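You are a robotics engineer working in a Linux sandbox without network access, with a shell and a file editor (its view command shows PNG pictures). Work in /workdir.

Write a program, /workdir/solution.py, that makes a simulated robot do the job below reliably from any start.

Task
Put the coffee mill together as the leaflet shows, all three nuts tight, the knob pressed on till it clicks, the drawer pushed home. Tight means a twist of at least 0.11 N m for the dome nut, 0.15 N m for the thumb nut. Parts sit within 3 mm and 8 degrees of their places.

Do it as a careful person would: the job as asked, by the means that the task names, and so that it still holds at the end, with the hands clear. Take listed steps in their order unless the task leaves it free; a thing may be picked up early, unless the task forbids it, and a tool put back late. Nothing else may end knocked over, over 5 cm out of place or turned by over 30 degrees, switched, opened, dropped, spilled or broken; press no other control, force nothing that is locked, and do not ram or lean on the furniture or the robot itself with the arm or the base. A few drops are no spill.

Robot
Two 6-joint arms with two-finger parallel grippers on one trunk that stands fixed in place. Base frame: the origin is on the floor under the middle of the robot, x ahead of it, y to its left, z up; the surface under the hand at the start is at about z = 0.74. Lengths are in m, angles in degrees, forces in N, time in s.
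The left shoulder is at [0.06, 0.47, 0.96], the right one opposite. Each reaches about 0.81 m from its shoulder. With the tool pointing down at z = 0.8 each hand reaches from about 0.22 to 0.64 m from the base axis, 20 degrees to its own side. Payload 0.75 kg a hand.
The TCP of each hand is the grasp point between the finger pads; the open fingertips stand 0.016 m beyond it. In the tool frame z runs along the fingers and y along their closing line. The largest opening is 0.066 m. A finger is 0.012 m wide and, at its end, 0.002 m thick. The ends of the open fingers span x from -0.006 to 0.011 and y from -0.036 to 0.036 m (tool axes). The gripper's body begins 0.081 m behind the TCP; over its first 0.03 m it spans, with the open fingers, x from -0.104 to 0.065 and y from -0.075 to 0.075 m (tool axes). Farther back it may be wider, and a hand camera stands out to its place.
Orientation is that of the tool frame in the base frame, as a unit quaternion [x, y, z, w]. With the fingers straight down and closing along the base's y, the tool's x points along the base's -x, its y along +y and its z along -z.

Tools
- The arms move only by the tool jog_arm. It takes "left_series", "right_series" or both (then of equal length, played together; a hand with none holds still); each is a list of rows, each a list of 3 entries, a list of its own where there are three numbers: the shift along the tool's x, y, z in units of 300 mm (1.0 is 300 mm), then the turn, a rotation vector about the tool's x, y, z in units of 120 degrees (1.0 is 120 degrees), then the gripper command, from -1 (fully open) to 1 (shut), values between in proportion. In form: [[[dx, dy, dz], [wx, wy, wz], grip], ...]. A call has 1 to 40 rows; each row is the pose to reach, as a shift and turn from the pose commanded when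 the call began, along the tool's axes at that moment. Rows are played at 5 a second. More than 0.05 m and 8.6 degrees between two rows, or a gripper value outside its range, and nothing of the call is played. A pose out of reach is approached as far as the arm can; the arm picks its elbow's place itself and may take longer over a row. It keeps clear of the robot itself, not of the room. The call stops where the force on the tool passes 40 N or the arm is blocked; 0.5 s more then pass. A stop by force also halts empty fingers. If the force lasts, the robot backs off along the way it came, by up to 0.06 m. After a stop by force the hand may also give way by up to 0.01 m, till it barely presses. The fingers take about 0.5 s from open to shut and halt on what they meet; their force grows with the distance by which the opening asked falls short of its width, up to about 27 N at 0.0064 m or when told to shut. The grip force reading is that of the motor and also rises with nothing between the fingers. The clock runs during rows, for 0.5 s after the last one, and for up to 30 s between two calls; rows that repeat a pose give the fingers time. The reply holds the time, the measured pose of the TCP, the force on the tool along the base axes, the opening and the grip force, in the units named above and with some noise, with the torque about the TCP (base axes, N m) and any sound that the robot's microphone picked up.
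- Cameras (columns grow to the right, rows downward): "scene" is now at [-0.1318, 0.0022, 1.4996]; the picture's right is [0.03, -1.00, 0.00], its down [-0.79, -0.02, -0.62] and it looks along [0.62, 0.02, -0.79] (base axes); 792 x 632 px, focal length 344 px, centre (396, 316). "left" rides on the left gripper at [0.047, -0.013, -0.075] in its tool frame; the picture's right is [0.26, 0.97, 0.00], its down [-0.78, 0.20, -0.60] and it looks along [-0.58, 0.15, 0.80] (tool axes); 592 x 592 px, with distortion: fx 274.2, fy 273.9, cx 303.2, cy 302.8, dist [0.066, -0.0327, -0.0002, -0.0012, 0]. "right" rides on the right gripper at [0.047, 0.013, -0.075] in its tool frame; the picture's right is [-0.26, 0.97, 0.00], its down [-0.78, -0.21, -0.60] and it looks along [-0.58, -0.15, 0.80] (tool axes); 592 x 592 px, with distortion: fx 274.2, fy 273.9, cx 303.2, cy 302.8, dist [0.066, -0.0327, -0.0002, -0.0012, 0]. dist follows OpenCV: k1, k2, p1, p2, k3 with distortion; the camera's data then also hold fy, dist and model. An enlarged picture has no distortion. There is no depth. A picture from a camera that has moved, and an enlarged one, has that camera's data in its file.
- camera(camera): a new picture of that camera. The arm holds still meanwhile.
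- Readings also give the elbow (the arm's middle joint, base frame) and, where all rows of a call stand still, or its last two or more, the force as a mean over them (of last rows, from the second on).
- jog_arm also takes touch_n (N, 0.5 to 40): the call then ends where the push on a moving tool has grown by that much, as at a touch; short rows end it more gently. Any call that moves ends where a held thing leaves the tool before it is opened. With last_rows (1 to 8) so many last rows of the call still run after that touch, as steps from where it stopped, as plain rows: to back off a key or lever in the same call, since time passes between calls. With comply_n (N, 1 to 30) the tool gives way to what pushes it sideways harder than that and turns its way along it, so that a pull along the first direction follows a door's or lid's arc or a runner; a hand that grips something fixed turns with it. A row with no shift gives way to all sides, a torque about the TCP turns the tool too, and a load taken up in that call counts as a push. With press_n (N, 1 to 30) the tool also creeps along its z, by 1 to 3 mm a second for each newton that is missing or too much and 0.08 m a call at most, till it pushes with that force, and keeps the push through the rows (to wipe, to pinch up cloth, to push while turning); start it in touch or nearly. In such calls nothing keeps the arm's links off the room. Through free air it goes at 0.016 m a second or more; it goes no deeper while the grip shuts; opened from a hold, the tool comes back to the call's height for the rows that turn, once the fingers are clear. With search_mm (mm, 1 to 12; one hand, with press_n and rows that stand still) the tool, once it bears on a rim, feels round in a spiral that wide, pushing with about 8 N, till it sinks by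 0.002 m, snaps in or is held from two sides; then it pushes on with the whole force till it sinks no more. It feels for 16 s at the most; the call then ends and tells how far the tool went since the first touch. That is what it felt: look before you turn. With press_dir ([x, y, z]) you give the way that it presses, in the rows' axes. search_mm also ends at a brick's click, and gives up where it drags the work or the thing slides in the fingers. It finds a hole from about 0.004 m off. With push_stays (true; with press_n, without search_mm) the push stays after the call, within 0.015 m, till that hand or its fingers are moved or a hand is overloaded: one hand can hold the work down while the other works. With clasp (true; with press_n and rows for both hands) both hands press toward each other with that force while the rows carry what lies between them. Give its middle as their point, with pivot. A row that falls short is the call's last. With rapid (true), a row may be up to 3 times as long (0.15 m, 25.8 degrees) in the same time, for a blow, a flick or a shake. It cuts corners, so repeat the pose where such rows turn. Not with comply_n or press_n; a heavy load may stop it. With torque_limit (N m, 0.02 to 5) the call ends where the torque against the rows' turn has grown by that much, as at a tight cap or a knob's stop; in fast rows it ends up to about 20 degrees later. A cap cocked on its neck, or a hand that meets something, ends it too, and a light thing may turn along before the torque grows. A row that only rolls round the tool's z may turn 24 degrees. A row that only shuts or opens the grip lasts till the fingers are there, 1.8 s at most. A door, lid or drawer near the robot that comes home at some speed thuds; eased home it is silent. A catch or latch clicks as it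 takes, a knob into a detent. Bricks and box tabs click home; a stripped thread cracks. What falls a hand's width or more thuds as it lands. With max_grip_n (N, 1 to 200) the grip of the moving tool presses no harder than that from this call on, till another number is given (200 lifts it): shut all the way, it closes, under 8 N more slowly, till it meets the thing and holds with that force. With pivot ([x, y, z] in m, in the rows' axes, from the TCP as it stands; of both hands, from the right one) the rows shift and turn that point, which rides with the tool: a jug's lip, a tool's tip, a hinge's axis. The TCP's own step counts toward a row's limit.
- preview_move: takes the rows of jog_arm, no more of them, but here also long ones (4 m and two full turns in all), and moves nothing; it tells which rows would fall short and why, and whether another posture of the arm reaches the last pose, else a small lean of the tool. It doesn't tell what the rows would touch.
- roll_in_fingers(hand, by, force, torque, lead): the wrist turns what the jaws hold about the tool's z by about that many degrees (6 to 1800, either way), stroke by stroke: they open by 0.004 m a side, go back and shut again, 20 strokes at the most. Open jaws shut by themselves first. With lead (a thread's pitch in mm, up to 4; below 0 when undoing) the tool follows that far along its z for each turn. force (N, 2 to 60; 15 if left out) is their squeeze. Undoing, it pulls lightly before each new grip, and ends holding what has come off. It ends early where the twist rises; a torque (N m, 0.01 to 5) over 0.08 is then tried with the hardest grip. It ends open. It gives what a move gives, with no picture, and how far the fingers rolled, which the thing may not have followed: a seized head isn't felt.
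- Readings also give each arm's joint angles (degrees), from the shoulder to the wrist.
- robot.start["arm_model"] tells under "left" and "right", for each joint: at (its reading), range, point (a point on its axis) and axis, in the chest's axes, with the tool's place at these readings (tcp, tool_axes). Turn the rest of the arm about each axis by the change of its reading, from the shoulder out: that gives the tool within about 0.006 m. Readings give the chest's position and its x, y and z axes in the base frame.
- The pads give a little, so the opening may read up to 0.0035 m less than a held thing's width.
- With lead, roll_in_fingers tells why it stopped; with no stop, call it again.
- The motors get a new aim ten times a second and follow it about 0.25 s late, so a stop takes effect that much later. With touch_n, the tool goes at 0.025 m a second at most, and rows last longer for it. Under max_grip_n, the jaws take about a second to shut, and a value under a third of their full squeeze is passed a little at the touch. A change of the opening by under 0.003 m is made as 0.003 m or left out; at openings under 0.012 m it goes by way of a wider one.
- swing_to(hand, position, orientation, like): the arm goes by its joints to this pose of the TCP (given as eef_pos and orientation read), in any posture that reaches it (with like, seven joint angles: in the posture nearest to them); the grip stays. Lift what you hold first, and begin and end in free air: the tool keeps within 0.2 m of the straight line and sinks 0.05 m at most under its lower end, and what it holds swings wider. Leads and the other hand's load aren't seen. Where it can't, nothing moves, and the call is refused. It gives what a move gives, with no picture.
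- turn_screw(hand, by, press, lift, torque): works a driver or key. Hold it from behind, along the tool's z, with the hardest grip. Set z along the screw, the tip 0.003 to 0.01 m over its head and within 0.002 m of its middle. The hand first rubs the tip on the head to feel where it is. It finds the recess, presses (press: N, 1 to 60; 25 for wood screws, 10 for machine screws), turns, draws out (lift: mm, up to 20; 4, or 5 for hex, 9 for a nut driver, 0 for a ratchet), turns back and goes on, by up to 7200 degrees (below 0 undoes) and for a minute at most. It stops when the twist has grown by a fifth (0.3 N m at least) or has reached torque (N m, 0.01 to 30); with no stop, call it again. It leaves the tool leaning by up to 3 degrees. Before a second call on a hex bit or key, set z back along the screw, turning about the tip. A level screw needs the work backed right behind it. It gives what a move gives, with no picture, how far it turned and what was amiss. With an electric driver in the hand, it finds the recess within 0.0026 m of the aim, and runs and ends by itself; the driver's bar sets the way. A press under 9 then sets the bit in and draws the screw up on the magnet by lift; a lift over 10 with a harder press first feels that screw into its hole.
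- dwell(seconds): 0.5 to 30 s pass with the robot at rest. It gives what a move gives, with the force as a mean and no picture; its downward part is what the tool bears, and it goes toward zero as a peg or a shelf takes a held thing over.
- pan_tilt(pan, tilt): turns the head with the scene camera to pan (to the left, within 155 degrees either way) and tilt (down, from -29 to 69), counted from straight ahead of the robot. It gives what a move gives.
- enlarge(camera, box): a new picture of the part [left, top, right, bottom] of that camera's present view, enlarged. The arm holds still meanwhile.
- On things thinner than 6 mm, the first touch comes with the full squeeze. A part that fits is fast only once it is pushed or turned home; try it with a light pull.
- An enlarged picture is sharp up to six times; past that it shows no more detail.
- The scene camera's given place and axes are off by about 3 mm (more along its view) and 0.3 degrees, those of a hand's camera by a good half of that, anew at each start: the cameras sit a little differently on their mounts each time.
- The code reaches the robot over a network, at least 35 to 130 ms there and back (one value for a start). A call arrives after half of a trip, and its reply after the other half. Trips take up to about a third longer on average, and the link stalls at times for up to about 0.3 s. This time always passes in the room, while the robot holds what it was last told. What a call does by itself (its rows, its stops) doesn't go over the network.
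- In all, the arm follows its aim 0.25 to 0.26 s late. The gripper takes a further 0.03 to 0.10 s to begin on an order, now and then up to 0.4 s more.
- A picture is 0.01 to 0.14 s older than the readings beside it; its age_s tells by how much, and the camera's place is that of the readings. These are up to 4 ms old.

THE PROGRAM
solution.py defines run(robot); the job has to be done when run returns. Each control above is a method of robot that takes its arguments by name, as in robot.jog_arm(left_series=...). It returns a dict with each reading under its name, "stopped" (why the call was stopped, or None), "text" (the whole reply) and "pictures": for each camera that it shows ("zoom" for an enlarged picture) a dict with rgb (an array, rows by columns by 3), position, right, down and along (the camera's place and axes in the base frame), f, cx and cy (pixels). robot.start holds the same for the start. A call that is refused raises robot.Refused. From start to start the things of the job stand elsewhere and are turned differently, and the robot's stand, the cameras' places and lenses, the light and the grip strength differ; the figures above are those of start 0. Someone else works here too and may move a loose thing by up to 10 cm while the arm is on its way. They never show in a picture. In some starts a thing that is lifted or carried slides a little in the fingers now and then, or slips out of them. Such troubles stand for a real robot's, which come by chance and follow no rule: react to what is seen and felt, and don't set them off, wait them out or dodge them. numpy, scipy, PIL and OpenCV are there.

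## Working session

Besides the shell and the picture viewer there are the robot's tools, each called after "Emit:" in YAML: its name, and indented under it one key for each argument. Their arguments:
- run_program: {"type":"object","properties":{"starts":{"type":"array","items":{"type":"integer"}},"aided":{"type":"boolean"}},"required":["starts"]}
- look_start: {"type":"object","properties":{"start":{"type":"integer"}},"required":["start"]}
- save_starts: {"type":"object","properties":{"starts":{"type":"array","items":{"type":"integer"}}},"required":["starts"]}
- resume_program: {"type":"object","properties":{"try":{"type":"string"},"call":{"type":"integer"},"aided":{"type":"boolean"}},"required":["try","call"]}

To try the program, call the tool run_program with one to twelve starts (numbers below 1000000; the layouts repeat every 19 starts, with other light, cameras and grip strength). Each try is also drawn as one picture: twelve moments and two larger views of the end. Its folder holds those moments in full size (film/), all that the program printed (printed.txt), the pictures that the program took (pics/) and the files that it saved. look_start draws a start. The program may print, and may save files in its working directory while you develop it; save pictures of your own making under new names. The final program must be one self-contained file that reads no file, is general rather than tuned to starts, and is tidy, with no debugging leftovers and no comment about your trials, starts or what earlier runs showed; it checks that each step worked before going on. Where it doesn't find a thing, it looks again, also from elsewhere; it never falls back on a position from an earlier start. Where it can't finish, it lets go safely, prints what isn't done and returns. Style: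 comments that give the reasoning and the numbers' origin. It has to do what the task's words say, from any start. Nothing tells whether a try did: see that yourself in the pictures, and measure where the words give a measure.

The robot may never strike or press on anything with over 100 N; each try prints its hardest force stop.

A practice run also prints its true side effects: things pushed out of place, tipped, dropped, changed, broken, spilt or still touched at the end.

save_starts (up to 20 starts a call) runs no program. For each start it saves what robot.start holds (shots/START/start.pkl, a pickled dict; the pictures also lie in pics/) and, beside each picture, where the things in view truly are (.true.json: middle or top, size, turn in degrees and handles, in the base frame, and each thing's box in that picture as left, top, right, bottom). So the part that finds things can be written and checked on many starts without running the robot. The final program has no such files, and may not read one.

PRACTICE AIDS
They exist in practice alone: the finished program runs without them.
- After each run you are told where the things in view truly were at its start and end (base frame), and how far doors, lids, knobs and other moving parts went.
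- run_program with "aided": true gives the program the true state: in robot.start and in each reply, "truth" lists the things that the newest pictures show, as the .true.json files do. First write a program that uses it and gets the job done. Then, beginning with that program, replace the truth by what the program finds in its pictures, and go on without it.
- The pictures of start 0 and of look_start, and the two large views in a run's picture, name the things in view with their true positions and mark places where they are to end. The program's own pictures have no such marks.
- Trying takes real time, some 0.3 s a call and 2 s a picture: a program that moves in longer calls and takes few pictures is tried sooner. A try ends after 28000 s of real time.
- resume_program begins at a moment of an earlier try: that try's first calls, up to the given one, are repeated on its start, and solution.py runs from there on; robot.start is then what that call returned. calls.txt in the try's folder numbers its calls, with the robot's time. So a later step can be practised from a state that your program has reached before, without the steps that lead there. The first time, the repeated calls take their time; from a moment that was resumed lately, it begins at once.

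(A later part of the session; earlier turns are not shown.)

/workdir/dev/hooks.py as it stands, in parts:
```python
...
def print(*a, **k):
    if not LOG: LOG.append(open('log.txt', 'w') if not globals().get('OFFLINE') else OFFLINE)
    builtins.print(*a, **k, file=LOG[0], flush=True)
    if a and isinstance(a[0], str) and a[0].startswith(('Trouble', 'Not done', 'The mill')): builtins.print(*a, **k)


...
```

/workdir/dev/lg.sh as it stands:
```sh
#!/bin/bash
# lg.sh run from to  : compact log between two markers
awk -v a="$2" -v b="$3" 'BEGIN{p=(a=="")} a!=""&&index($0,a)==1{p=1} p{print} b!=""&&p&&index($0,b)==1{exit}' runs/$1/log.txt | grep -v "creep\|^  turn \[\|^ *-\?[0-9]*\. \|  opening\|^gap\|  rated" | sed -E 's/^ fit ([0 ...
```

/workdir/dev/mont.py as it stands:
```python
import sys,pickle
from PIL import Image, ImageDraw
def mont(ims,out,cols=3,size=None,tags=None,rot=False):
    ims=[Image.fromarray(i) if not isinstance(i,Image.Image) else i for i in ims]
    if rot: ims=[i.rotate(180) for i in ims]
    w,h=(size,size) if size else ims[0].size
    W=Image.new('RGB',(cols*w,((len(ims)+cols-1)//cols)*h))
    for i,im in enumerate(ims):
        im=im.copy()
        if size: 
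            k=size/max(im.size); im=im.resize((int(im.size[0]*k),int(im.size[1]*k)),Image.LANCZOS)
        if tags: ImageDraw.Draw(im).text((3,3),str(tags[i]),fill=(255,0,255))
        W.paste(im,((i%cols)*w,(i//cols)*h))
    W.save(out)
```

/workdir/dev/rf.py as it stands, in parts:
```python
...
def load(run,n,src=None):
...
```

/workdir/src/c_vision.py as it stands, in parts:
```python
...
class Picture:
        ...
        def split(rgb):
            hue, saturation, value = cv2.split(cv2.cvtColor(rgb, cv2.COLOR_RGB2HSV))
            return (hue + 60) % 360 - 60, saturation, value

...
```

View /workdir/runs/041_start17/film.png

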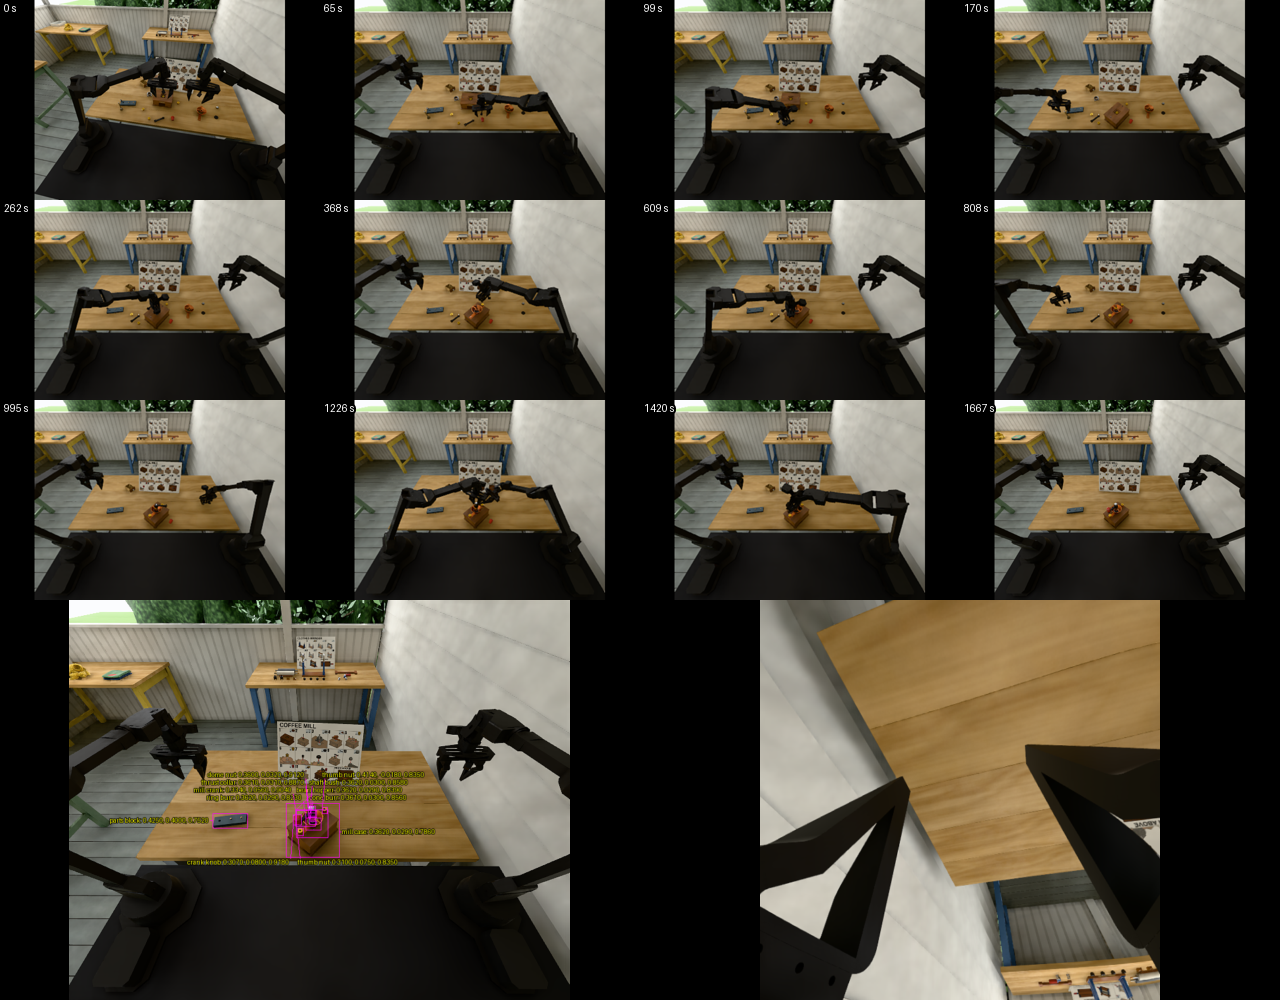

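```bash
cd /workdir; bash dev/lg.sh 041_start10 "=== s13" "" 200; echo; bash dev/lg.sh 041_start17 "=== s13" "" 170
```

```text
=== s13 at call 900 t 1340.8 cpu 229
plan drawer left 3.27 tilt 28 28
F128 c903 t1354 drawer:0.89(399)
F129 c906 t1357 drawer:0.81(396)
pick drawer left miss [-0.4 1.7 0.4] [-0.1 0.1 0.1]
F130 c914 t1364 drawer:0.89(374)
slant 0.279102857606912 -1.0
F131 c917 t1368 case:0.92(185)/0.00(0) drawer:0.81(374)/0.81(374) knob:0.83(53)/0.00(0) crank:0.91(149)/0.00(0) collar:0.92(52)/0.00(0) dome:0.90(63)/0.00(0) thumb:0.85(59)/0.00(0) thumb:0.91(58)/0.00
 TRUE drawer [ -8.7 -171.9 24. ] yaw -6 tilt 4 | mine [ -8.3 -174.2 32.2] -6 
drawer [ -8.3 -112.2 22.2] [-3.5 0.2 -6.2]
drawer [ -7.9 -90.4 7. ] [-3.9 0.5 -5.8]
F132 c934 t1382 case:0.98(211)/1.00(43) drawer:0.78(376)/0.74(376) knob:0.45(11)/0.00(0) crank:0.84(147)/0.00(0) collar:0.98(65)/0.00(0) dome:0.00(3)/0.00(0) thumb:0.58(50)/0.00(0) thumb:1.00(36)/0.00
 TRUE drawer [ -8.4 -151.3 10. ] yaw -6 tilt 3 | mine [ -7.9 -155.9 15.6] -6 
drawer [ -7.9 -93.9 5.6] [-2.5 1.1 -5.7]
drawer [ -6.7 -86.6 2.3] [-1.9 1.1 -5.6]
drawer [ -7.6 -84.4 1.7] [-0.5 0.9 -4.6]
drawer [ -5. -66.4 1.3] [-0.1 0.6 -2.7]
F133 c959 t1402 case:0.99(183)/1.00(32) drawer:0.92(346)/0.86(343) knob:0.00(0)/0.00(0) crank:0.87(67)/0.00(0) collar:0.81(77)/0.00(0) dome:0.00(0)/0.00(0) thumb:0.70(66)/0.00(0) thumb:0.88(16)/0.00(0
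 TRUE drawer [ -4.3 -125.6 8. ] yaw -3 tilt 2 | mine [ -3.3 -129.1 9.4] -3 
drawer [ -3.3 -67.1 -0.6] [ 3.5 -0.5 -3.2]
drawer [ -0.2 -49. 1.2] [ 5. -1.5 -0.4]
F134 c970 t1411 case:0.84(219)/0.38(47) drawer:0.91(310)/0.78(320) knob:0.00(0)/0.00(0) crank:0.71(58)/0.00(0) collar:0.93(73)/0.00(0) dome:0.00(0)/0.00(0) thumb:0.60(70)/0.00(0) thumb:0.00(0)/0.00(0)
 TRUE drawer [ -0.5 -109.7 11. ] yaw 0 tilt 1 | mine [ 1.7 -111.9 11.7] 0 
drawer [ 1.7 -49.9 1.7] [ 2.2 -1.6 -0.1]
drawer [ 0. -39.4 2.1] [ 2.3 -0.5 -0.5]
F135 c977 t1417 case:0.84(231)/0.77(43) drawer:0.75(286)/0.78(300) knob:0.00(0)/0.00(0) crank:0.91(44)/0.00(0) collar:0.94(65)/0.00(0) dome:0.00(0)/0.00(0) thumb:0.62(50)/0.00(0) thumb:0.00(0)/0.00(0)
 TRUE drawer [ -1.6 -100.2 12. ] yaw -1 tilt 0 | mine [ 1.3 -102.4 11.7] 1 
drawer [ 1.3 -40.4 1.7] [0.6 0.3 0.6]
drawer [ 1. -39.4 2.1] [0.5 0.4 0.7]
F136 c983 t1425 case:0.48(216)/0.24(58) drawer:0.98(192)/0.73(296) knob:0.00(0)/0.00(0) crank:0.92(60)/0.00(0) collar:0.85(48)/0.00(0) dome:0.82(55)/0.00(0) thumb:0.41(22)/0.00(0) thumb:0.00(0)/0.00(0
Trouble: the case is not where it was seen.
drawer [ 1. -39.4 2.1] [0.5 0.4 0.7]
F137 c1001 t1449 case:0.45(210)/0.16(61) drawer:0.99(158)/0.93(270) knob:0.00(0)/0.00(0) crank:0.98(58)/0.00(0) collar:0.96(46)/0.00(0) dome:0.87(53)/0.00(0) thumb:0.73(30)/0.00(0) thumb:0.00(0)/0.00(
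Trouble: the case is not where it was seen.
drawer [ 1. -39.4 2.1] [0.5 0.4 0.7]
F138 c1019 t1474 case:0.46(210)/0.33(60) drawer:1.00(159)/0.91(274) knob:0.00(0)/0.00(0) crank:0.93(58)/0.00(0) collar:0.89(46)/0.00(0) dome:0.89(53)/0.00(0) thumb:0.70(30)/0.00(0) thumb:0.00(0)/0.00(
Trouble: the case is not where it was seen.
Not done: the drawer pushed home.

=== s13 at call 972 t 1497.4 cpu 237
relay drawer left [559.3 120. 740. ] 0 2.6
F138 c974 t1506 drawer:0.97(400)
F139 c977 t1509 drawer:0.94(400)
pick drawer left miss [ 4.2 -1. 3.3] [ 0.3 0.7 -0.2]
F140 c987 t1518 drawer:0.90(399)
F141 c989 t1524 drawer:0.86(399)
down 4.200339758204663
plan drawer left 2.91 tilt 28 28
F142 c1000 t1541 drawer:0.79(399)
F143 c1003 t1543 drawer:0.80(396)
pick drawer left miss [ 1.5 1.2 -0.9] [-0.5 0.3 0.1]
F144 c1011 t1551 drawer:0.86(376)
slant -0.13027605807653303 1.0
F145 c1014 t1561 case:0.85(175)/0.00(1) drawer:0.81(377)/0.77(373) knob:0.00(0)/0.00(0) crank:0.98(99)/0.00(0) collar:0.93(54)/0.00(0) dome:0.77(66)/0.00(0) thumb:0.00(0)
 TRUE drawer [ 7.9 -171.7 24. ] yaw 6 tilt 5 | mine [ 7.1 -173.5 31.5] 6 
drawer [ 7.1 -111.5 21.5] [-3.4 0.1 6. ]
drawer [ 6.4 -92.5 8.2] [-3.9 -0.1 6. ]
F146 c1026 t1572 case:0.92(211)/0.98(47) drawer:0.77(376)/0.86(372) knob:0.00(0)/0.00(0) crank:0.74(108)/0.00(0) collar:0.62(63)/0.00(0) dome:0.29(17)/0.00(0) thumb:0.00(
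 TRUE drawer [ 7.9 -154.7 10. ] yaw 7 tilt 5 | mine [ 7.4 -159. 17.6] 6 
drawer [ 7.4 -97. 7.6] [-3.7 0.2 6.1]
drawer [ 7.8 -86.3 4.9] [-3.5 -0. 6.9]
drawer [ 10.5 -85.3 4.6] [-2.3 -0.5 6. ]
drawer [ 5.6 -68.6 4.6] [-2.5 0.7 3.6]
F147 c1052 t1594 case:0.95(171)/0.87(31) drawer:0.83(327)/0.79(331) knob:0.00(0)/0.00(0) crank:0.61(61)/0.00(0) collar:0.76(74)/0.00(0) dome:0.00(0)/0.00(0) thumb:0.00(0)
 TRUE drawer [ 5.5 -128.6 11. ] yaw 4 tilt 2 | mine [ 4. -130.7 13.5] 3 
drawer [ 4. -68.7 3.5] [-0.3 1.2 2.9]
drawer [ -0.1 -50. 3.1] [-1.2 2.5 0.6]
F148 c1064 t1605 case:0.81(181)/0.92(36) drawer:0.91(327)/0.80(329) knob:0.00(0)/0.00(0) crank:0.80(15)/0.00(0) collar:0.85(52)/0.00(0) dome:0.00(0)/0.00(0) thumb:0.00(0)
 TRUE drawer [ 1.3 -110.8 10. ] yaw 1 tilt 2 | mine [ -2.2 -112.7 11.4] -1 
drawer [ -2.2 -50.7 1.4] [ 1.9 1.6 -0.9]
drawer [ 0.1 -39.7 1.8] [2.4 0.8 0.4]
F149 c1078 t1617 case:0.81(193)/0.85(55) drawer:0.91(309)/0.76(323) knob:0.00(0)/0.00(0) crank:0.00(0)/0.00(0) collar:0.71(35)/0.00(0) dome:0.00(0)/0.00(0) thumb:0.00(0)/
 TRUE drawer [ 2.4 -100.9 11. ] yaw 2 tilt 1 | mine [ -1.7 -103.1 12.1] -1 
drawer [ -1.7 -41.1 2.1] [ 2.1 0.7 -0.7]
drawer [ -1.6 -39.2 2.4] [ 1.9 0.7 -0.8]
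F150 c1084 t1626 case:0.50(196)/0.35(72) drawer:1.00(188)/0.78(296) knob:0.00(0)/0.00(0) crank:1.00(56)/0.00(0) collar:0.94(47)/0.00(0) dome:0.84(56)/0.00(0) thumb:0.00(0
 TRUE drawer [ 1.1 -101.6 8. ] yaw 1 tilt 2 | mine [ -1.7 -101.2 11.2] 0 
drawer [ -1.7 -39.2 1.2] [ 4.4 0.6 -0.2]
F151 c1109 t1650 case:0.79(330)/0.46(101) drawer:0.91(165)/0.96(273) knob:0.00(0)/0.00(0) crank:0.96(55)/0.00(0) collar:0.90(52)/0.00(0) dome:0.82(61)/0.00(0) thumb:0.00(
 TRUE drawer [ 0.5 -62.6 10. ] yaw 0 tilt 0 | mine [ -0.3 -63. 11. ] 0 
drawer [-0.3 -1. 1. ] [-0.6 -0. 0.2]
=== s14 at call 1109 t 1650.7 cpu 255
The mill is put together.
```

```bash
cd /workdir; python dev/m.py 041_start10 1 520 135 136; cp /tmp/m.png /tmp/m1.png; grep "^ fit 13[5-8]" runs/041_start10/log.txt | cut -c1-260; cat dev/rf.py dev/m.py
```

```text
 fit 135 call 977 t 1417.8: case [ 0.3 -0.1 -0. ] [ 0. -0. -0.3]; cone burr [-0. 0. 0.] [ 0.1 -0.  2.6]; crank [-0. -0. -0.] [-0.2 0.1 0. ]; drawer [-0.2 -0.1 1. ] [-1.  1.7 -0.1] | case:0.84(231)/0.77(43) hopper:0.76(270)/0.00(0) drawer:0.75(286)/0.78(300) kn
 fit 136 call 983 t 1425.2: case [-0.5 2.5 -1.6] [-0.5 0.4 -0.3]; cone burr [ 0. -0.  0.1] [ 0.  0.1 -0. ]; crank [0. 0. 0.1] [ 0.1 -0.  0. ]; drawer [-0.1 0.8 -0.9] [ 3.7 -0. -0. ] | case:0.48(216)/0.24(58) hopper:0.93(200)/0.00(0) drawer:0.98(192)/0.73(296) 
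 fit 137 call 1001 t 1449.3: case [-2. -2.2 -2.2] [-0.6 -0.3 -1.3]; cone burr [ 0. -0.  0.1] [0. 0.3 0. ]; crank [0. 0. 0.1] [0.1 0. 0. ]; drawer [-0.2 0.4 -0.8] [ 2.6 0. -0.3] | case:0.45(210)/0.16(61) hopper:0.91(201)/0.00(0) drawer:0.99(158)/0.93(270) knob:
 fit 138 call 1019 t 1474.7: case [-2. -2.7 -2.2] [-0.5 -0.2 -1.3]; cone burr [ 0. -0.  0.1] [ 0.  0.3 -0.1]; crank [0. 0. 0.1] [ 0.1 -0.  0. ]; drawer [-0.2 0.2 -0.8] [ 2.7 0. -0.3] | case:0.46(210)/0.33(60) hopper:0.91(199)/0.00(0) drawer:1.00(159)/0.91(274)
"""offline refit: from rf import *; b,pics,doubts,d=load('020_start1',13); show(b,pics,'/tmp/a.png')"""
import sys,json,glob,os
sys.path.insert(0,'/workdir/dev')
from mont import mont
from PIL import Image
exec(''.join(open(f).read() for f in sorted(glob.glob('/workdir/src/*.py')))+open('/workdir/dev/hooks.py').read())
os.makedirs('/tmp/rf',exist_ok=True); os.chdir('/tmp/rf')
def picture(path):
    d=json.load(open(path)); d['rgb']=np.array(Image.open(path[:-5]+'.png').convert('RGB')); return Picture(d)
class A:
    parent=None; pieces=staticmethod(Arm.pieces)
def load(run,n,src=None):
    d=pickle.load(open(f'/workdir/runs/{run}/fit{n:03d}.pkl','rb'))
    metas={f:json.load(open(f)) for f in glob.glob(f'/workdir/runs/{src or run}/pics/*.json') if 'true' not in f}
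    pics=[]
    for i,(P,G,f,c) in enumerate(d['cams']):
        best=min(metas,key=lambda k:norm(np.array(metas[k]['position'])-G[:3,3])*1000+abs(metas[k]['f']-f)+abs(metas[k]['cx']-.5-c[0])+norm(np.array(metas[k]['along'])-G[:3,2])*100)
        p=picture(best); p.pose=P; p.path=best; p.fingers=[(FINGER,at) for at in d['fingers'][i]] if 'fingers' in d else [x for _,Q,g in d['arms'] for x in Arm.pieces(Q,g)[:2]]; pics.append(p)
    b=Bench.__new__(Bench); b.arms=[]
    for side,P,gap in d['arms']:
        a=A(); a.side,a.pose,a.local,a.gap=side,P,P,gap; b.arms.append(a)
    b.things=[Thing(KINDS[k],l) for k,l,_ in d['things']]
    for t,(_,_,p) in zip(b.things,d['things']): t.parent=None if p is None else b.things[p] if isinstance(p,int) else b.arms[p=='right']
    b.robot=type('R',(),dict(pics=0,calls=0,t=0,truth=d['truth']))()
    doubts=[]
    for i,axes,spread,pivot,x in d['doubts']:
        D=Doubt.__new__(Doubt); D.thing,D.axes,D.spread,D.pivot,D.x=b.things[i],axes,spread,pivot,x; doubts.append(D)
    b.the=lambda k,n=0:[t for t in b.things if t.kind is k][n]
    return b,pics,doubts,d
def applied(doubts):
    for D in doubts: D.thing.local=D.local(D.x)
def overlay(b,p,only=None,k=1):
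    im=cv2.resize(p.rgb,None,fx=k,fy=k,interpolation=cv2.INTER_CUBIC); back=inv(p.pose)
    hands=[(s,lambda x,at=back@at:at,.3*MM) for s,at in p.fingers]
    for t in b.placed:
        if only and t.kind not in only: continue
        s=Sight(p,t.kind.shape,lambda x,t=t:back@t.pose,[(o.kind.shape,lambda x,o=o:back@o.pose,.4*MM) for o in b.placed if o is not t]+hands)
        s.sample(None)
        for u in np.rint((p.pixels(carry(back@t.pose,s.points))+.5)*k-.5).astype(int): im[max(u[1],0):u[1]+2,max(u[0],0):u[0]+2]=(0,255,0)
    return im
def show(b,pics,out='/tmp/a.png',**k): mont([overlay(b,p,**k) for p in pics],out,len(pics))
def truth(d): return [(t['name'],t['centre'],t['yaw'],t['tilt'],t['foot_top_z']) for t in d['truth']]
def sights_of(b,pictures,doubts):
    ends=np.cumsum([len(d.spread) for d in doubts]); slots={d.thing:(d,slice(e-len(d.spread),e)) for d,e in zip(doubts,ends)}
    def where(t,x):
        local=slots[t][0].local(x[slots[t][1]]) if t in slots else t.local
        return local if t.parent is None else where(t.parent,x)@local
    out=[]
    for p in pictures:
        back=inv(p.pose); places={t:lambda x,t=t,back=back:back@where(t,x) for t in b.placed}
        hands=[(s,lambda x,at=back@at:at,.3*MM) for s,at in p.fingers]
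        for t in b.placed:
            if any(t.rides_on(r) for r in slots):
                s=Sight(p,t.kind.shape,places[t],[(o.kind.shape,pl,.4*MM) for o,pl in places.items() if o is not t]+hands); s.kind=t.kind; out.append(s)
    return out,np.concatenate([d.spread for d in doubts])
def bundle(kind,make,P,free,fits,reach=(6,5,4,3,2.5,2,1.5,1.5),sig=2.0):
    """fits: list of (bench,pics,doubts); fits the shape parameters of kind and each fit's unknowns"""
    P=dict(P); P0=dict(P); X=[np.zeros(sum(len(d.spread) for d in f[2])) for f in fits]
    for r in reach:
        kind.shape=sh=make(P); pert=[make({**P,k:P[k]+1e-4}) for k in free]
        H=np.eye(len(free))/sig**2; bb=np.array([P0[k]-P[k] for k in free])/sig**2; keep=[]
        for gi,f in enumerate(fits):
            sights,sp=sights_of(*f); X[gi]=x=refine(sights,X[gi],sp,reaches=(r,)*2)[0]
            A=np.eye(len(x)); a=-x/sp; B=np.zeros((len(x),len(free)))
            for s in sights:
                if s.support==0: continue
                found,w=s.found; here=s.place(x); eye=inv(here)[:3,3]
                px,n,rates=s.linearise(x,np.diag(sp)); e=((found-px)*n).sum(1)/3; Dm=np.zeros((len(px),len(free)))
                if s.kind is kind:
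                    p0=sh.outline(eye)[0]
                    for j,q in enumerate(pert):
                        p1=q.outline(eye)[0]
                        if len(p1)==len(p0): Dm[:,j]=((s.picture.pixels(carry(here,p1[s.index]))-s.picture.pixels(carry(here,p0[s.index])))*n).sum(1)/1e-4/3
                Jx=np.einsum('ni,nik->nk',n,rates)/3
                A+=Jx.T@(Jx*w[:,None]); a+=Jx.T@(w*e); B+=Jx.T@(Dm*w[:,None]); H+=Dm.T@(Dm*w[:,None]); bb+=Dm.T@(w*e)
            H-=B.T@np.linalg.solve(A,B); bb-=B.T@np.linalg.solve(A,a); keep.append((A,a,B,sp))
        dd=np.linalg.solve(H,bb); dd*=min(1,1.5/np.abs(dd).max())
        for k,v in zip(free,dd): P[k]+=float(v)
        for gi,(A,a,B,sp) in enumerate(keep): X[gi]=X[gi]+np.linalg.solve(A,a-B@dd)*sp
    print(' '.join(f'{k}={P[k]:.2f}({s:.2f})' for k,s in zip(free,np.sqrt(np.diag(np.linalg.inv(H))))))
    kind.shape=make(P)
    for f,x in zip(fits,X):
        i=0
        for d in f[2]: v=x[i:i+len(d.spread)]; i+=len(v); d.thing.local=d.local(v); print('  ',d.thing.kind.name,(v@d.axes)[:3]/MM,(v@d.axes)[3:]/DEG,end='')
        print()
    return P
import sys,glob
sys.path.insert(0,'/workdir/dev')
from PIL import Image, ImageDraw
# m.py run cols height n1 n2 ... : montage of overlays
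run,cols,h=sys.argv[1],int(sys.argv[2]),int(sys.argv[3])
ims=[]
for n in sys.argv[4:]:
    f=glob.glob(f'/workdir/runs/{run}/ov{int(n):03d}*')[0] if n.isdigit() else glob.glob(f'/workdir/runs/{run}/{n}*')[0]
    im=Image.open(f).convert('RGB'); im=im.resize((im.size[0]*h//im.size[1],h),Image.LANCZOS); ImageDraw.Draw(im).text((3,3),n,fill=(255,0,255)); ims.append(im)
rows=[ims[i:i+cols] for i in range(0,len(ims),cols)]
W=Image.new('RGB',(max(sum(i.size[0] for i in r) for r in rows),h*len(rows)))
for y,r in enumerate(rows):
    x=0
    for i in r: W.paste(i,(x,y*h)); x+=i.size[0]
W.save('/tmp/m.png')
```

View /tmp/m1.png

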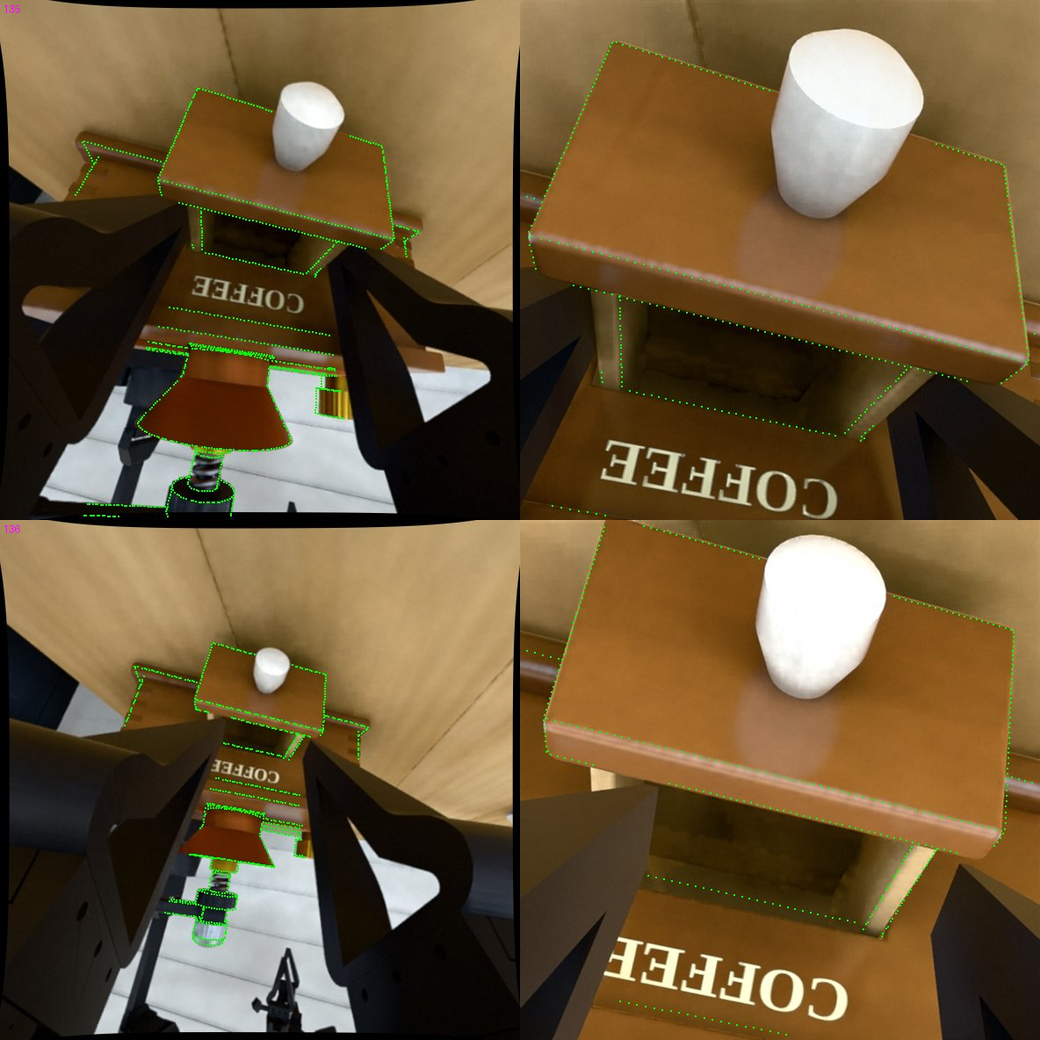

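```bash
cd /workdir; cat > dev/yaws.py <<'E'
import pickle,glob,sys,re
for run in sys.argv[1:]:
    print('==',run); last=None
    marks={}
    for l in open(f'/workdir/runs/{run}/log.txt'):
        m=re.match(r' fit (\d+)',l)
        if m: n=int(m[1])
        elif l.startswith(('===','crank left','hold','pressed')): marks.setdefault(n,[]).append(' '.join(l.split()[:3]))
    on=False
    for f in sorted(glob.glob(f'/workdir/runs/{run}/fit*.pkl')):
        n=int(f[-7:-4]); on=on or any('s11' in m for m in marks.get(n,[]))
        if not on: continue
        T={t['name']:t for t in pickle.load(open(f,'rb'))['truth'] if t['centre'][0]<1}
        if all(k in T for k in ('cone burr','mill crank','mill case')):
            c,k,m=(T[x]['yaw'] for x in ('cone burr','mill crank','mill case'))
            row=(round((k-m+180)%360-180),round((k-c+45)%90-45),T['mill crank']['tilt'],T['cone burr']['tilt'],round((T['dome nut']['yaw']-c)%360) if 'dome nut' in T else None)
            if row!=last or n in marks: print(n,'crank',row[0],'play',row[1],'tilts',row[2:4],'nut',row[4],marks.get(n,''))
            last=row
        elif n in marks: print(n,marks[n])
E
python dev/yaws.py 041_start17 041_start1 041_start18
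```

```text
== 041_start17
99 crank 132 play 0 tilts (8, 1) nut 208 ['=== s11 at']
103 crank 132 play 0 tilts (8, 1) nut 252 
105 crank 131 play 0 tilts (6, 1) nut 254 
106 crank 131 play 0 tilts (7, 1) nut 254 ['=== dome_on at', 'hold 2.5 left']
108 crank 131 play 0 tilts (7, 1) nut 254 ['crank left 324']
109 crank 86 play 0 tilts (7, 1) nut 214 ['crank left 280']
110 crank 66 play 0 tilts (6, 0) nut 147 ['crank left 259']
111 crank -22 play 0 tilts (8, 2) nut 146 ['crank left 171']
112 crank -100 play 0 tilts (8, 2) nut 135 ['crank left 94']
113 crank 170 play 0 tilts (8, 1) nut 135 ['crank left 3']
115 crank 166 play 0 tilts (7, 1) nut 50 
116 crank 166 play 1 tilts (6, 1) nut 359 
117 crank 172 play 10 tilts (1, 1) nut 354 
118 crank 163 play 12 tilts (1, 1) nut 283 
119 crank 164 play 12 tilts (2, 2) nut 282 ['crank left 163']
120 crank 76 play 11 tilts (1, 1) nut 282 ['crank left 76']
121 crank 1 play 12 tilts (2, 2) nut 283 ['crank left 1', '=== s12 at']
133 crank -1 play 12 tilts (3, 2) nut 283 
134 crank -1 play 12 tilts (2, 2) nut 283 
136 crank -1 play 12 tilts (2, 2) nut 283 ['pressed 15 [-1.8']
137 crank 0 play 12 tilts (2, 2) nut 283 ['=== s13 at']
151 crank 0 play 12 tilts (2, 2) nut 283 ['=== s14 at']
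== 041_start1
98 crank 158 play 0 tilts (7, 1) nut 104 ['=== s11 at']
101 crank 158 play 0 tilts (7, 1) nut 103 
102 crank 158 play 0 tilts (7, 1) nut 133 
103 crank 158 play 0 tilts (7, 1) nut 132 
104 crank 158 play 0 tilts (6, 0) nut 131 
105 crank 158 play 0 tilts (7, 1) nut 131 ['=== dome_on at', 'hold 2.8 left']
107 crank 158 play 0 tilts (7, 1) nut 131 ['crank left 247']
108 crank 156 play 0 tilts (7, 1) nut 46 ['crank left 245']
109 crank 72 play -1 tilts (7, 1) nut 41 ['crank left 164']
110 crank -8 play 0 tilts (7, 1) nut 36 ['crank left 84']
111 crank -35 play 0 tilts (7, 1) nut 340 ['crank left 55']
112 crank -76 play 0 tilts (8, 1) nut 326 ['crank left 15']
113 crank -77 play 0 tilts (7, 1) nut 312 ['crank left 15']
114 crank -79 play 0 tilts (7, 1) nut 301 ['crank left 11']
115 crank -81 play 0 tilts (7, 1) nut 293 ['crank left 9']
117 crank -86 play 0 tilts (8, 2) nut 208 
118 crank -84 play 0 tilts (7, 1) nut 331 
119 crank -85 play 1 tilts (8, 2) nut 308 
120 crank -87 play 9 tilts (3, 2) nut 54 
121 crank -88 play 9 tilts (3, 2) nut 47 
122 crank -87 play 8 tilts (3, 2) nut 47 ['crank left -87']
123 crank -64 play 7 tilts (3, 2) nut 109 ['crank left -64']
124 crank -12 play 5 tilts (3, 2) nut 120 ['crank left -11']
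125 crank -2 play 5 tilts (4, 2) nut 120 ['crank left -1', '=== s12 at']
135 crank -3 play 5 tilts (5, 3) nut 120 
136 crank -3 play 5 tilts (4, 3) nut 120 
137 crank -3 play 5 tilts (4, 3) nut 120 ['pressed 15 [']
138 crank -8 play 2 tilts (5, 3) nut 120 ['=== s13 at']
149 crank -10 play 0 tilts (4, 2) nut 120 
153 crank -10 play 0 tilts (4, 2) nut 119 ['=== s14 at']
== 041_start18
107 crank 110 play 0 tilts (8, 2) nut 327 ['=== s11 at']
111 crank 110 play 0 tilts (8, 2) nut 95 
113 crank 110 play 0 tilts (7, 1) nut 95 
114 crank 110 play 0 tilts (8, 2) nut 95 ['=== dome_on at', 'hold 4.5 left']
116 crank 110 play 0 tilts (8, 2) nut 95 ['crank left 2']
118 crank 116 play 0 tilts (8, 2) nut 28 
119 crank 107 play 0 tilts (8, 2) nut 333 
120 crank 106 play 10 tilts (2, 2) nut 233 
121 crank 103 play 11 tilts (2, 2) nut 194 
122 crank 111 play 11 tilts (2, 2) nut 183 
123 crank 99 play 12 tilts (2, 2) nut 136 
124 crank 99 play 11 tilts (2, 2) nut 136 ['crank left 99']
125 crank 12 play 11 tilts (2, 2) nut 136 ['crank left 12']
126 crank 2 play 12 tilts (2, 2) nut 137 ['crank left 2', '=== s12 at']
132 crank 2 play 12 tilts (2, 2) nut 136 
133 crank 2 play 12 tilts (2, 2) nut 137 
134 crank 2 play 12 tilts (2, 2) nut 137 ['pressed 15 [']
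135 crank 5 play 12 tilts (2, 2) nut 137 ['=== s13 at']
145 crank 5 play 12 tilts (2, 2) nut 136 
147 crank 5 play 11 tilts (2, 2) nut 136 
148 crank 5 play 12 tilts (2, 2) nut 137 
149 crank 4 play 12 tilts (2, 2) nut 137 
151 crank 4 play 11 tilts (2, 2) nut 136 
153 crank 3 play 11 tilts (2, 2) nut 136 ['=== s14 at']
```

```bash
cd /workdir; for s in 1 17; do bash dev/lg.sh 041_start$s "=== dome_on" "=== s12" 110 | grep -v "^hand\|^crank seen\|^height" | sed -E 's/ (collar|thumb|knob):[^ ]*//g' | tail -n 48; echo; done
```

```text
 TRUE dome nut [ 1. -2. 168.] yaw -58 tilt 1 | mine [ 1.3 -2.4 169.4] 112 
crank left 9
F116 c863 t1295 case:0.88(187) crank:0.77(207) dome:0.85(87) 
turn -0.04 idle -0.07 31.0 [-0.1 0.7 1. ] -44
turn -0.02 idle -0.03 30.8 [ 1.9 -2.7 2.9] -43
turn -0.03 idle -0.04 31.0 [-2.1 3.8 0.4] -43
F117 c882 t1341 case:0.99(164)/1.00(29) crank:0.61(33)/0.40(75) dome:0.95(148)/0.88(3
 TRUE dome nut [ 1.8 -2.6 167. ] yaw -148 tilt 2 | mine [ 1.8 -3.2 168. ] 111 
turn -0.01 idle -0.02 30.8 [-6.9 9.3 -2.1] -43
turn -0.01 idle -0.06 31.2 [-10.2 13.8 -2.3] -44
 [890 jog_arm] stopped in row 15 (left hand): the torque grew by the amount asked; the commanded pose is now t
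turn inf idle -0.06 19.1 [-0.7 -1.5 4. ] -5
F118 c894 t1376 case:0.96(209)/0.57(35) crank:0.89(66)/0.87(112) dome:0.97(147)/0.89(
 TRUE dome nut [ 0.8 -0.6 165. ] yaw -23 tilt 1 | mine [ 1. -1.5 166.6] 108 
 [896 jog_arm] stopped in row 8 (left hand): the torque grew by the amount asked; the commanded pose is now th
turn inf idle -0.04 21.8 [-5.8 9.4 -3.5] -32
 [900 jog_arm] stopped in row 11 (left hand): the torque grew by the amount asked; the commanded pose is now t
turn inf idle -0.01 22.4 [ 4.1 -6.2 1.9] -24
F119 c904 t1391 case:0.98(208)/1.00(40) crank:0.70(33)/0.62(71) dome:0.95(154)/0.87(3
 TRUE dome nut [ 1.3 -3.4 165. ] yaw -48 tilt 2 | mine [ 1.4 -3.2 166.7] 109 
turn 0.01 idle 0.02 31.2 [-7.9 11.7 -0.8] -43
turn 0.04 idle -0.02 31.0 [-7.3 9.9 -2.1] -43
 [912 jog_arm] stopped in row 15 (left hand): the torque grew by the amount asked; the commanded pose is now t
turn inf idle -0.04 22.7 [ 3.9 -6.8 5.3] -13
F120 c916 t1429 case:0.96(212)/1.00(35) crank:0.95(38)/0.48(81) dome:0.99(146)/0.91(3
 TRUE dome nut [ 1.3 -3.4 164. ] yaw 48 tilt 2 | mine [ 1.8 -3.4 165.4] 108 
 [918 jog_arm] stopped in row 14 (left hand): the torque grew by the amount asked; the commanded pose is now t
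turn inf idle -0.02 22.4 [-4. 4.9 1.4] -16
 [922 jog_arm] stopped in row 5 (left hand): the torque grew by the amount asked; the commanded pose is now th
turn inf idle 0.01 22.9 [-3.7 6.5 0.8] -39
F121 c926 t1446 case:1.00(158)/1.00(21) crank:0.72(36)/0.58(76) dome:0.95(155)/0.87(3
 TRUE dome nut [ 1.8 -2.6 164. ] yaw 40 tilt 2 | mine [ 2.2 -3.2 165.2] 105 
F122 c934 t1459 case:0.99(228)/0.00(8) crank:0.85(135)/0.65(74) dome:0.94(148)/0.90(3
 TRUE dome nut [ 1.3 -3.4 164. ] yaw 42 tilt 2 | mine [ 1.4 -4. 164.7] 106 
crank left -87
turn -0.08 idle -0.01 23.1 [ 7. -11.2 6.5] -43
F123 c941 t1471 case:0.99(206)/0.60(20) crank:0.90(163)/0.66(114) dome:0.95(151)/0.90
 TRUE dome nut [ 1.8 -2.6 164. ] yaw 128 tilt 2 | mine [ 2.3 -3.4 165. ] 129 
crank left -64
turn -0.03 idle -0.01 22.9 [ 7.4 -9.4 2.7] -32
F124 c950 t1485 case:0.96(214)/0.88(8) crank:0.97(183)/0.79(53) dome:0.93(152)/0.86(3
 TRUE dome nut [ 3.2 -2.4 164. ] yaw -167 tilt 2 | mine [ 3. -2.4 165. ] -178 
crank left -11
turn -0.05 idle 0.0 22.9 [-13.2 16.1 -1.1] -5
F125 c959 t1496 case:0.95(211)/0.00(8) crank:0.98(223)/0.63(52) dome:0.97(151)/0.86(3
 TRUE dome nut [ 3. -1. 164.] yaw -157 tilt 2 | mine [ 3.1 -2.2 164.9] -168 
crank left -1
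=== s12 at call 962 t 1504.9 cpu 243

crank left 259
turn 0.05 idle -0.03 22.6 [-5.3 8.4 -5.2] 44
F111 c745 t1093 case:0.98(201)/1.00(23) crank:0.89(259)/0.77(66) dome:0.94(153)/0.88(
 TRUE dome nut [ 2.8 -1.6 168. ] yaw -56 tilt 2 | mine [ 1.7 -0.1 170.1] 114 
crank left 171
turn 0.07 idle -0.0 22.7 [ 7.5 -10.1 -2.2] 43
F112 c752 t1105 case:0.97(192)/0.97(30) crank:0.97(240)/0.69(84) dome:0.94(151)/0.87(
 TRUE dome nut [ 1.2 -4.3 168. ] yaw -145 tilt 2 | mine [ 0.8 -2.2 170.2] 36 
crank left 94
turn 0.01 idle 0.03 22.7 [-3.1 4. -4.4] 44
F113 c759 t1118 case:0.96(197)/1.00(28) crank:0.92(141)/0.71(111) dome:0.98(140)/0.87
 TRUE dome nut [ -2.8 0.1 168. ] yaw 125 tilt 1 | mine [ -2.6 1.1 170.1] -54 
crank left 3
F114 c761 t1128 case:0.89(182) crank:0.89(211) dome:0.86(90) 
turn -0.01 idle -0.0 31.0 [-4.8 7.9 -1. ] -43
turn -0.04 idle -0.02 31.0 [ 2.8 -4.2 3.2] -43
turn 0.02 idle 0.01 31.0 [ 4.4 -7. 4. ] -43
F115 c779 t1178 case:0.98(194)/1.00(24) crank:0.84(56)/0.85(112) dome:0.95(147)/0.88(
 TRUE dome nut [ -2.1 0.8 167. ] yaw 36 tilt 1 | mine [ -2.6 0.8 168.3] -57 
turn 0.01 idle -0.04 30.6 [-2.3 2.4 -2.1] -43
turn 0.01 idle -0.03 31.0 [-2.2 2. -2.3] -43
turn -0.04 idle -0.04 30.9 [ 4.2 -5.6 2. ] -44
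F116 c790 t1221 case:0.98(196)/1.00(22) crank:0.90(48)/0.64(100) dome:0.97(147)/0.87(
 TRUE dome nut [ -2.2 -0.6 165. ] yaw -16 tilt 1 | mine [ -2.7 0.3 166.7] -58 
turn -0.0 idle -0.05 31.2 [ 1.8 -3.5 1. ] -43
turn 0.01 idle -0.01 30.9 [-8.1 12.4 -3.6] -43
 [798 jog_arm] stopped in row 35 (left hand): the torque grew by the amount asked; the commanded pose is now t
turn inf idle -0.03 22.7 [ 10. -15. 7.3] 13
F117 c802 t1264 case:0.98(202)/1.00(24) crank:0.63(84)/0.72(109) dome:0.95(146)/0.88(
 TRUE dome nut [ -2.2 -0.6 163. ] yaw -24 tilt 1 | mine [ -2.6 0.1 165.4] -54 
 [804 jog_arm] stopped in row 37 (left hand): the torque grew by the amount asked; the commanded pose is now t
turn inf idle -0.02 22.9 [ 7.3 -11.8 5.6] 38
 [808 jog_arm] stopped in row 10 (left hand): the torque grew by the amount asked; the commanded pose is now t
turn inf idle -0.02 22.6 [-7.1 10.2 -0.2] -25
F118 c812 t1289 case:0.97(177)/1.00(23) crank:0.59(132)/0.61(126) dome:0.92(146)/0.88
 TRUE dome nut [ -2.2 -2. 163. ] yaw -106 tilt 1 | mine [ -2.8 -0.5 165. ] -59 
F119 c818 t1299 case:0.97(190)/1.00(8) crank:0.91(122)/0.69(49) dome:0.94(147)/0.89(3
 TRUE dome nut [ -2.9 -1.3 163. ] yaw -106 tilt 2 | mine [ -2.6 -0. 165.1] -60 
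crank left 163
turn 0.04 idle -0.04 23.2 [ 0.6 -3.3 3.8] 44
F120 c825 t1312 case:0.97(199)/0.00(3) crank:0.92(88)/0.83(30) dome:0.91(149)/0.86(34
 TRUE dome nut [ 0. 0. 163.] yaw 167 tilt 1 | mine [ -0.2 1.6 164.9] -148 
crank left 76
turn 0.04 idle -0.03 22.9 [ 1. -0.7 0.3] 37
F121 c832 t1322 case:0.98(189)/1.00(8) crank:0.87(246)/0.71(41) dome:0.94(155)/0.88(3
 TRUE dome nut [ 3.5 -0.9 163. ] yaw 92 tilt 2 | mine [ 2.6 0.1 165.2] 137 
crank left 1
=== s12 at call 835 t 1330.8 cpu 200
```

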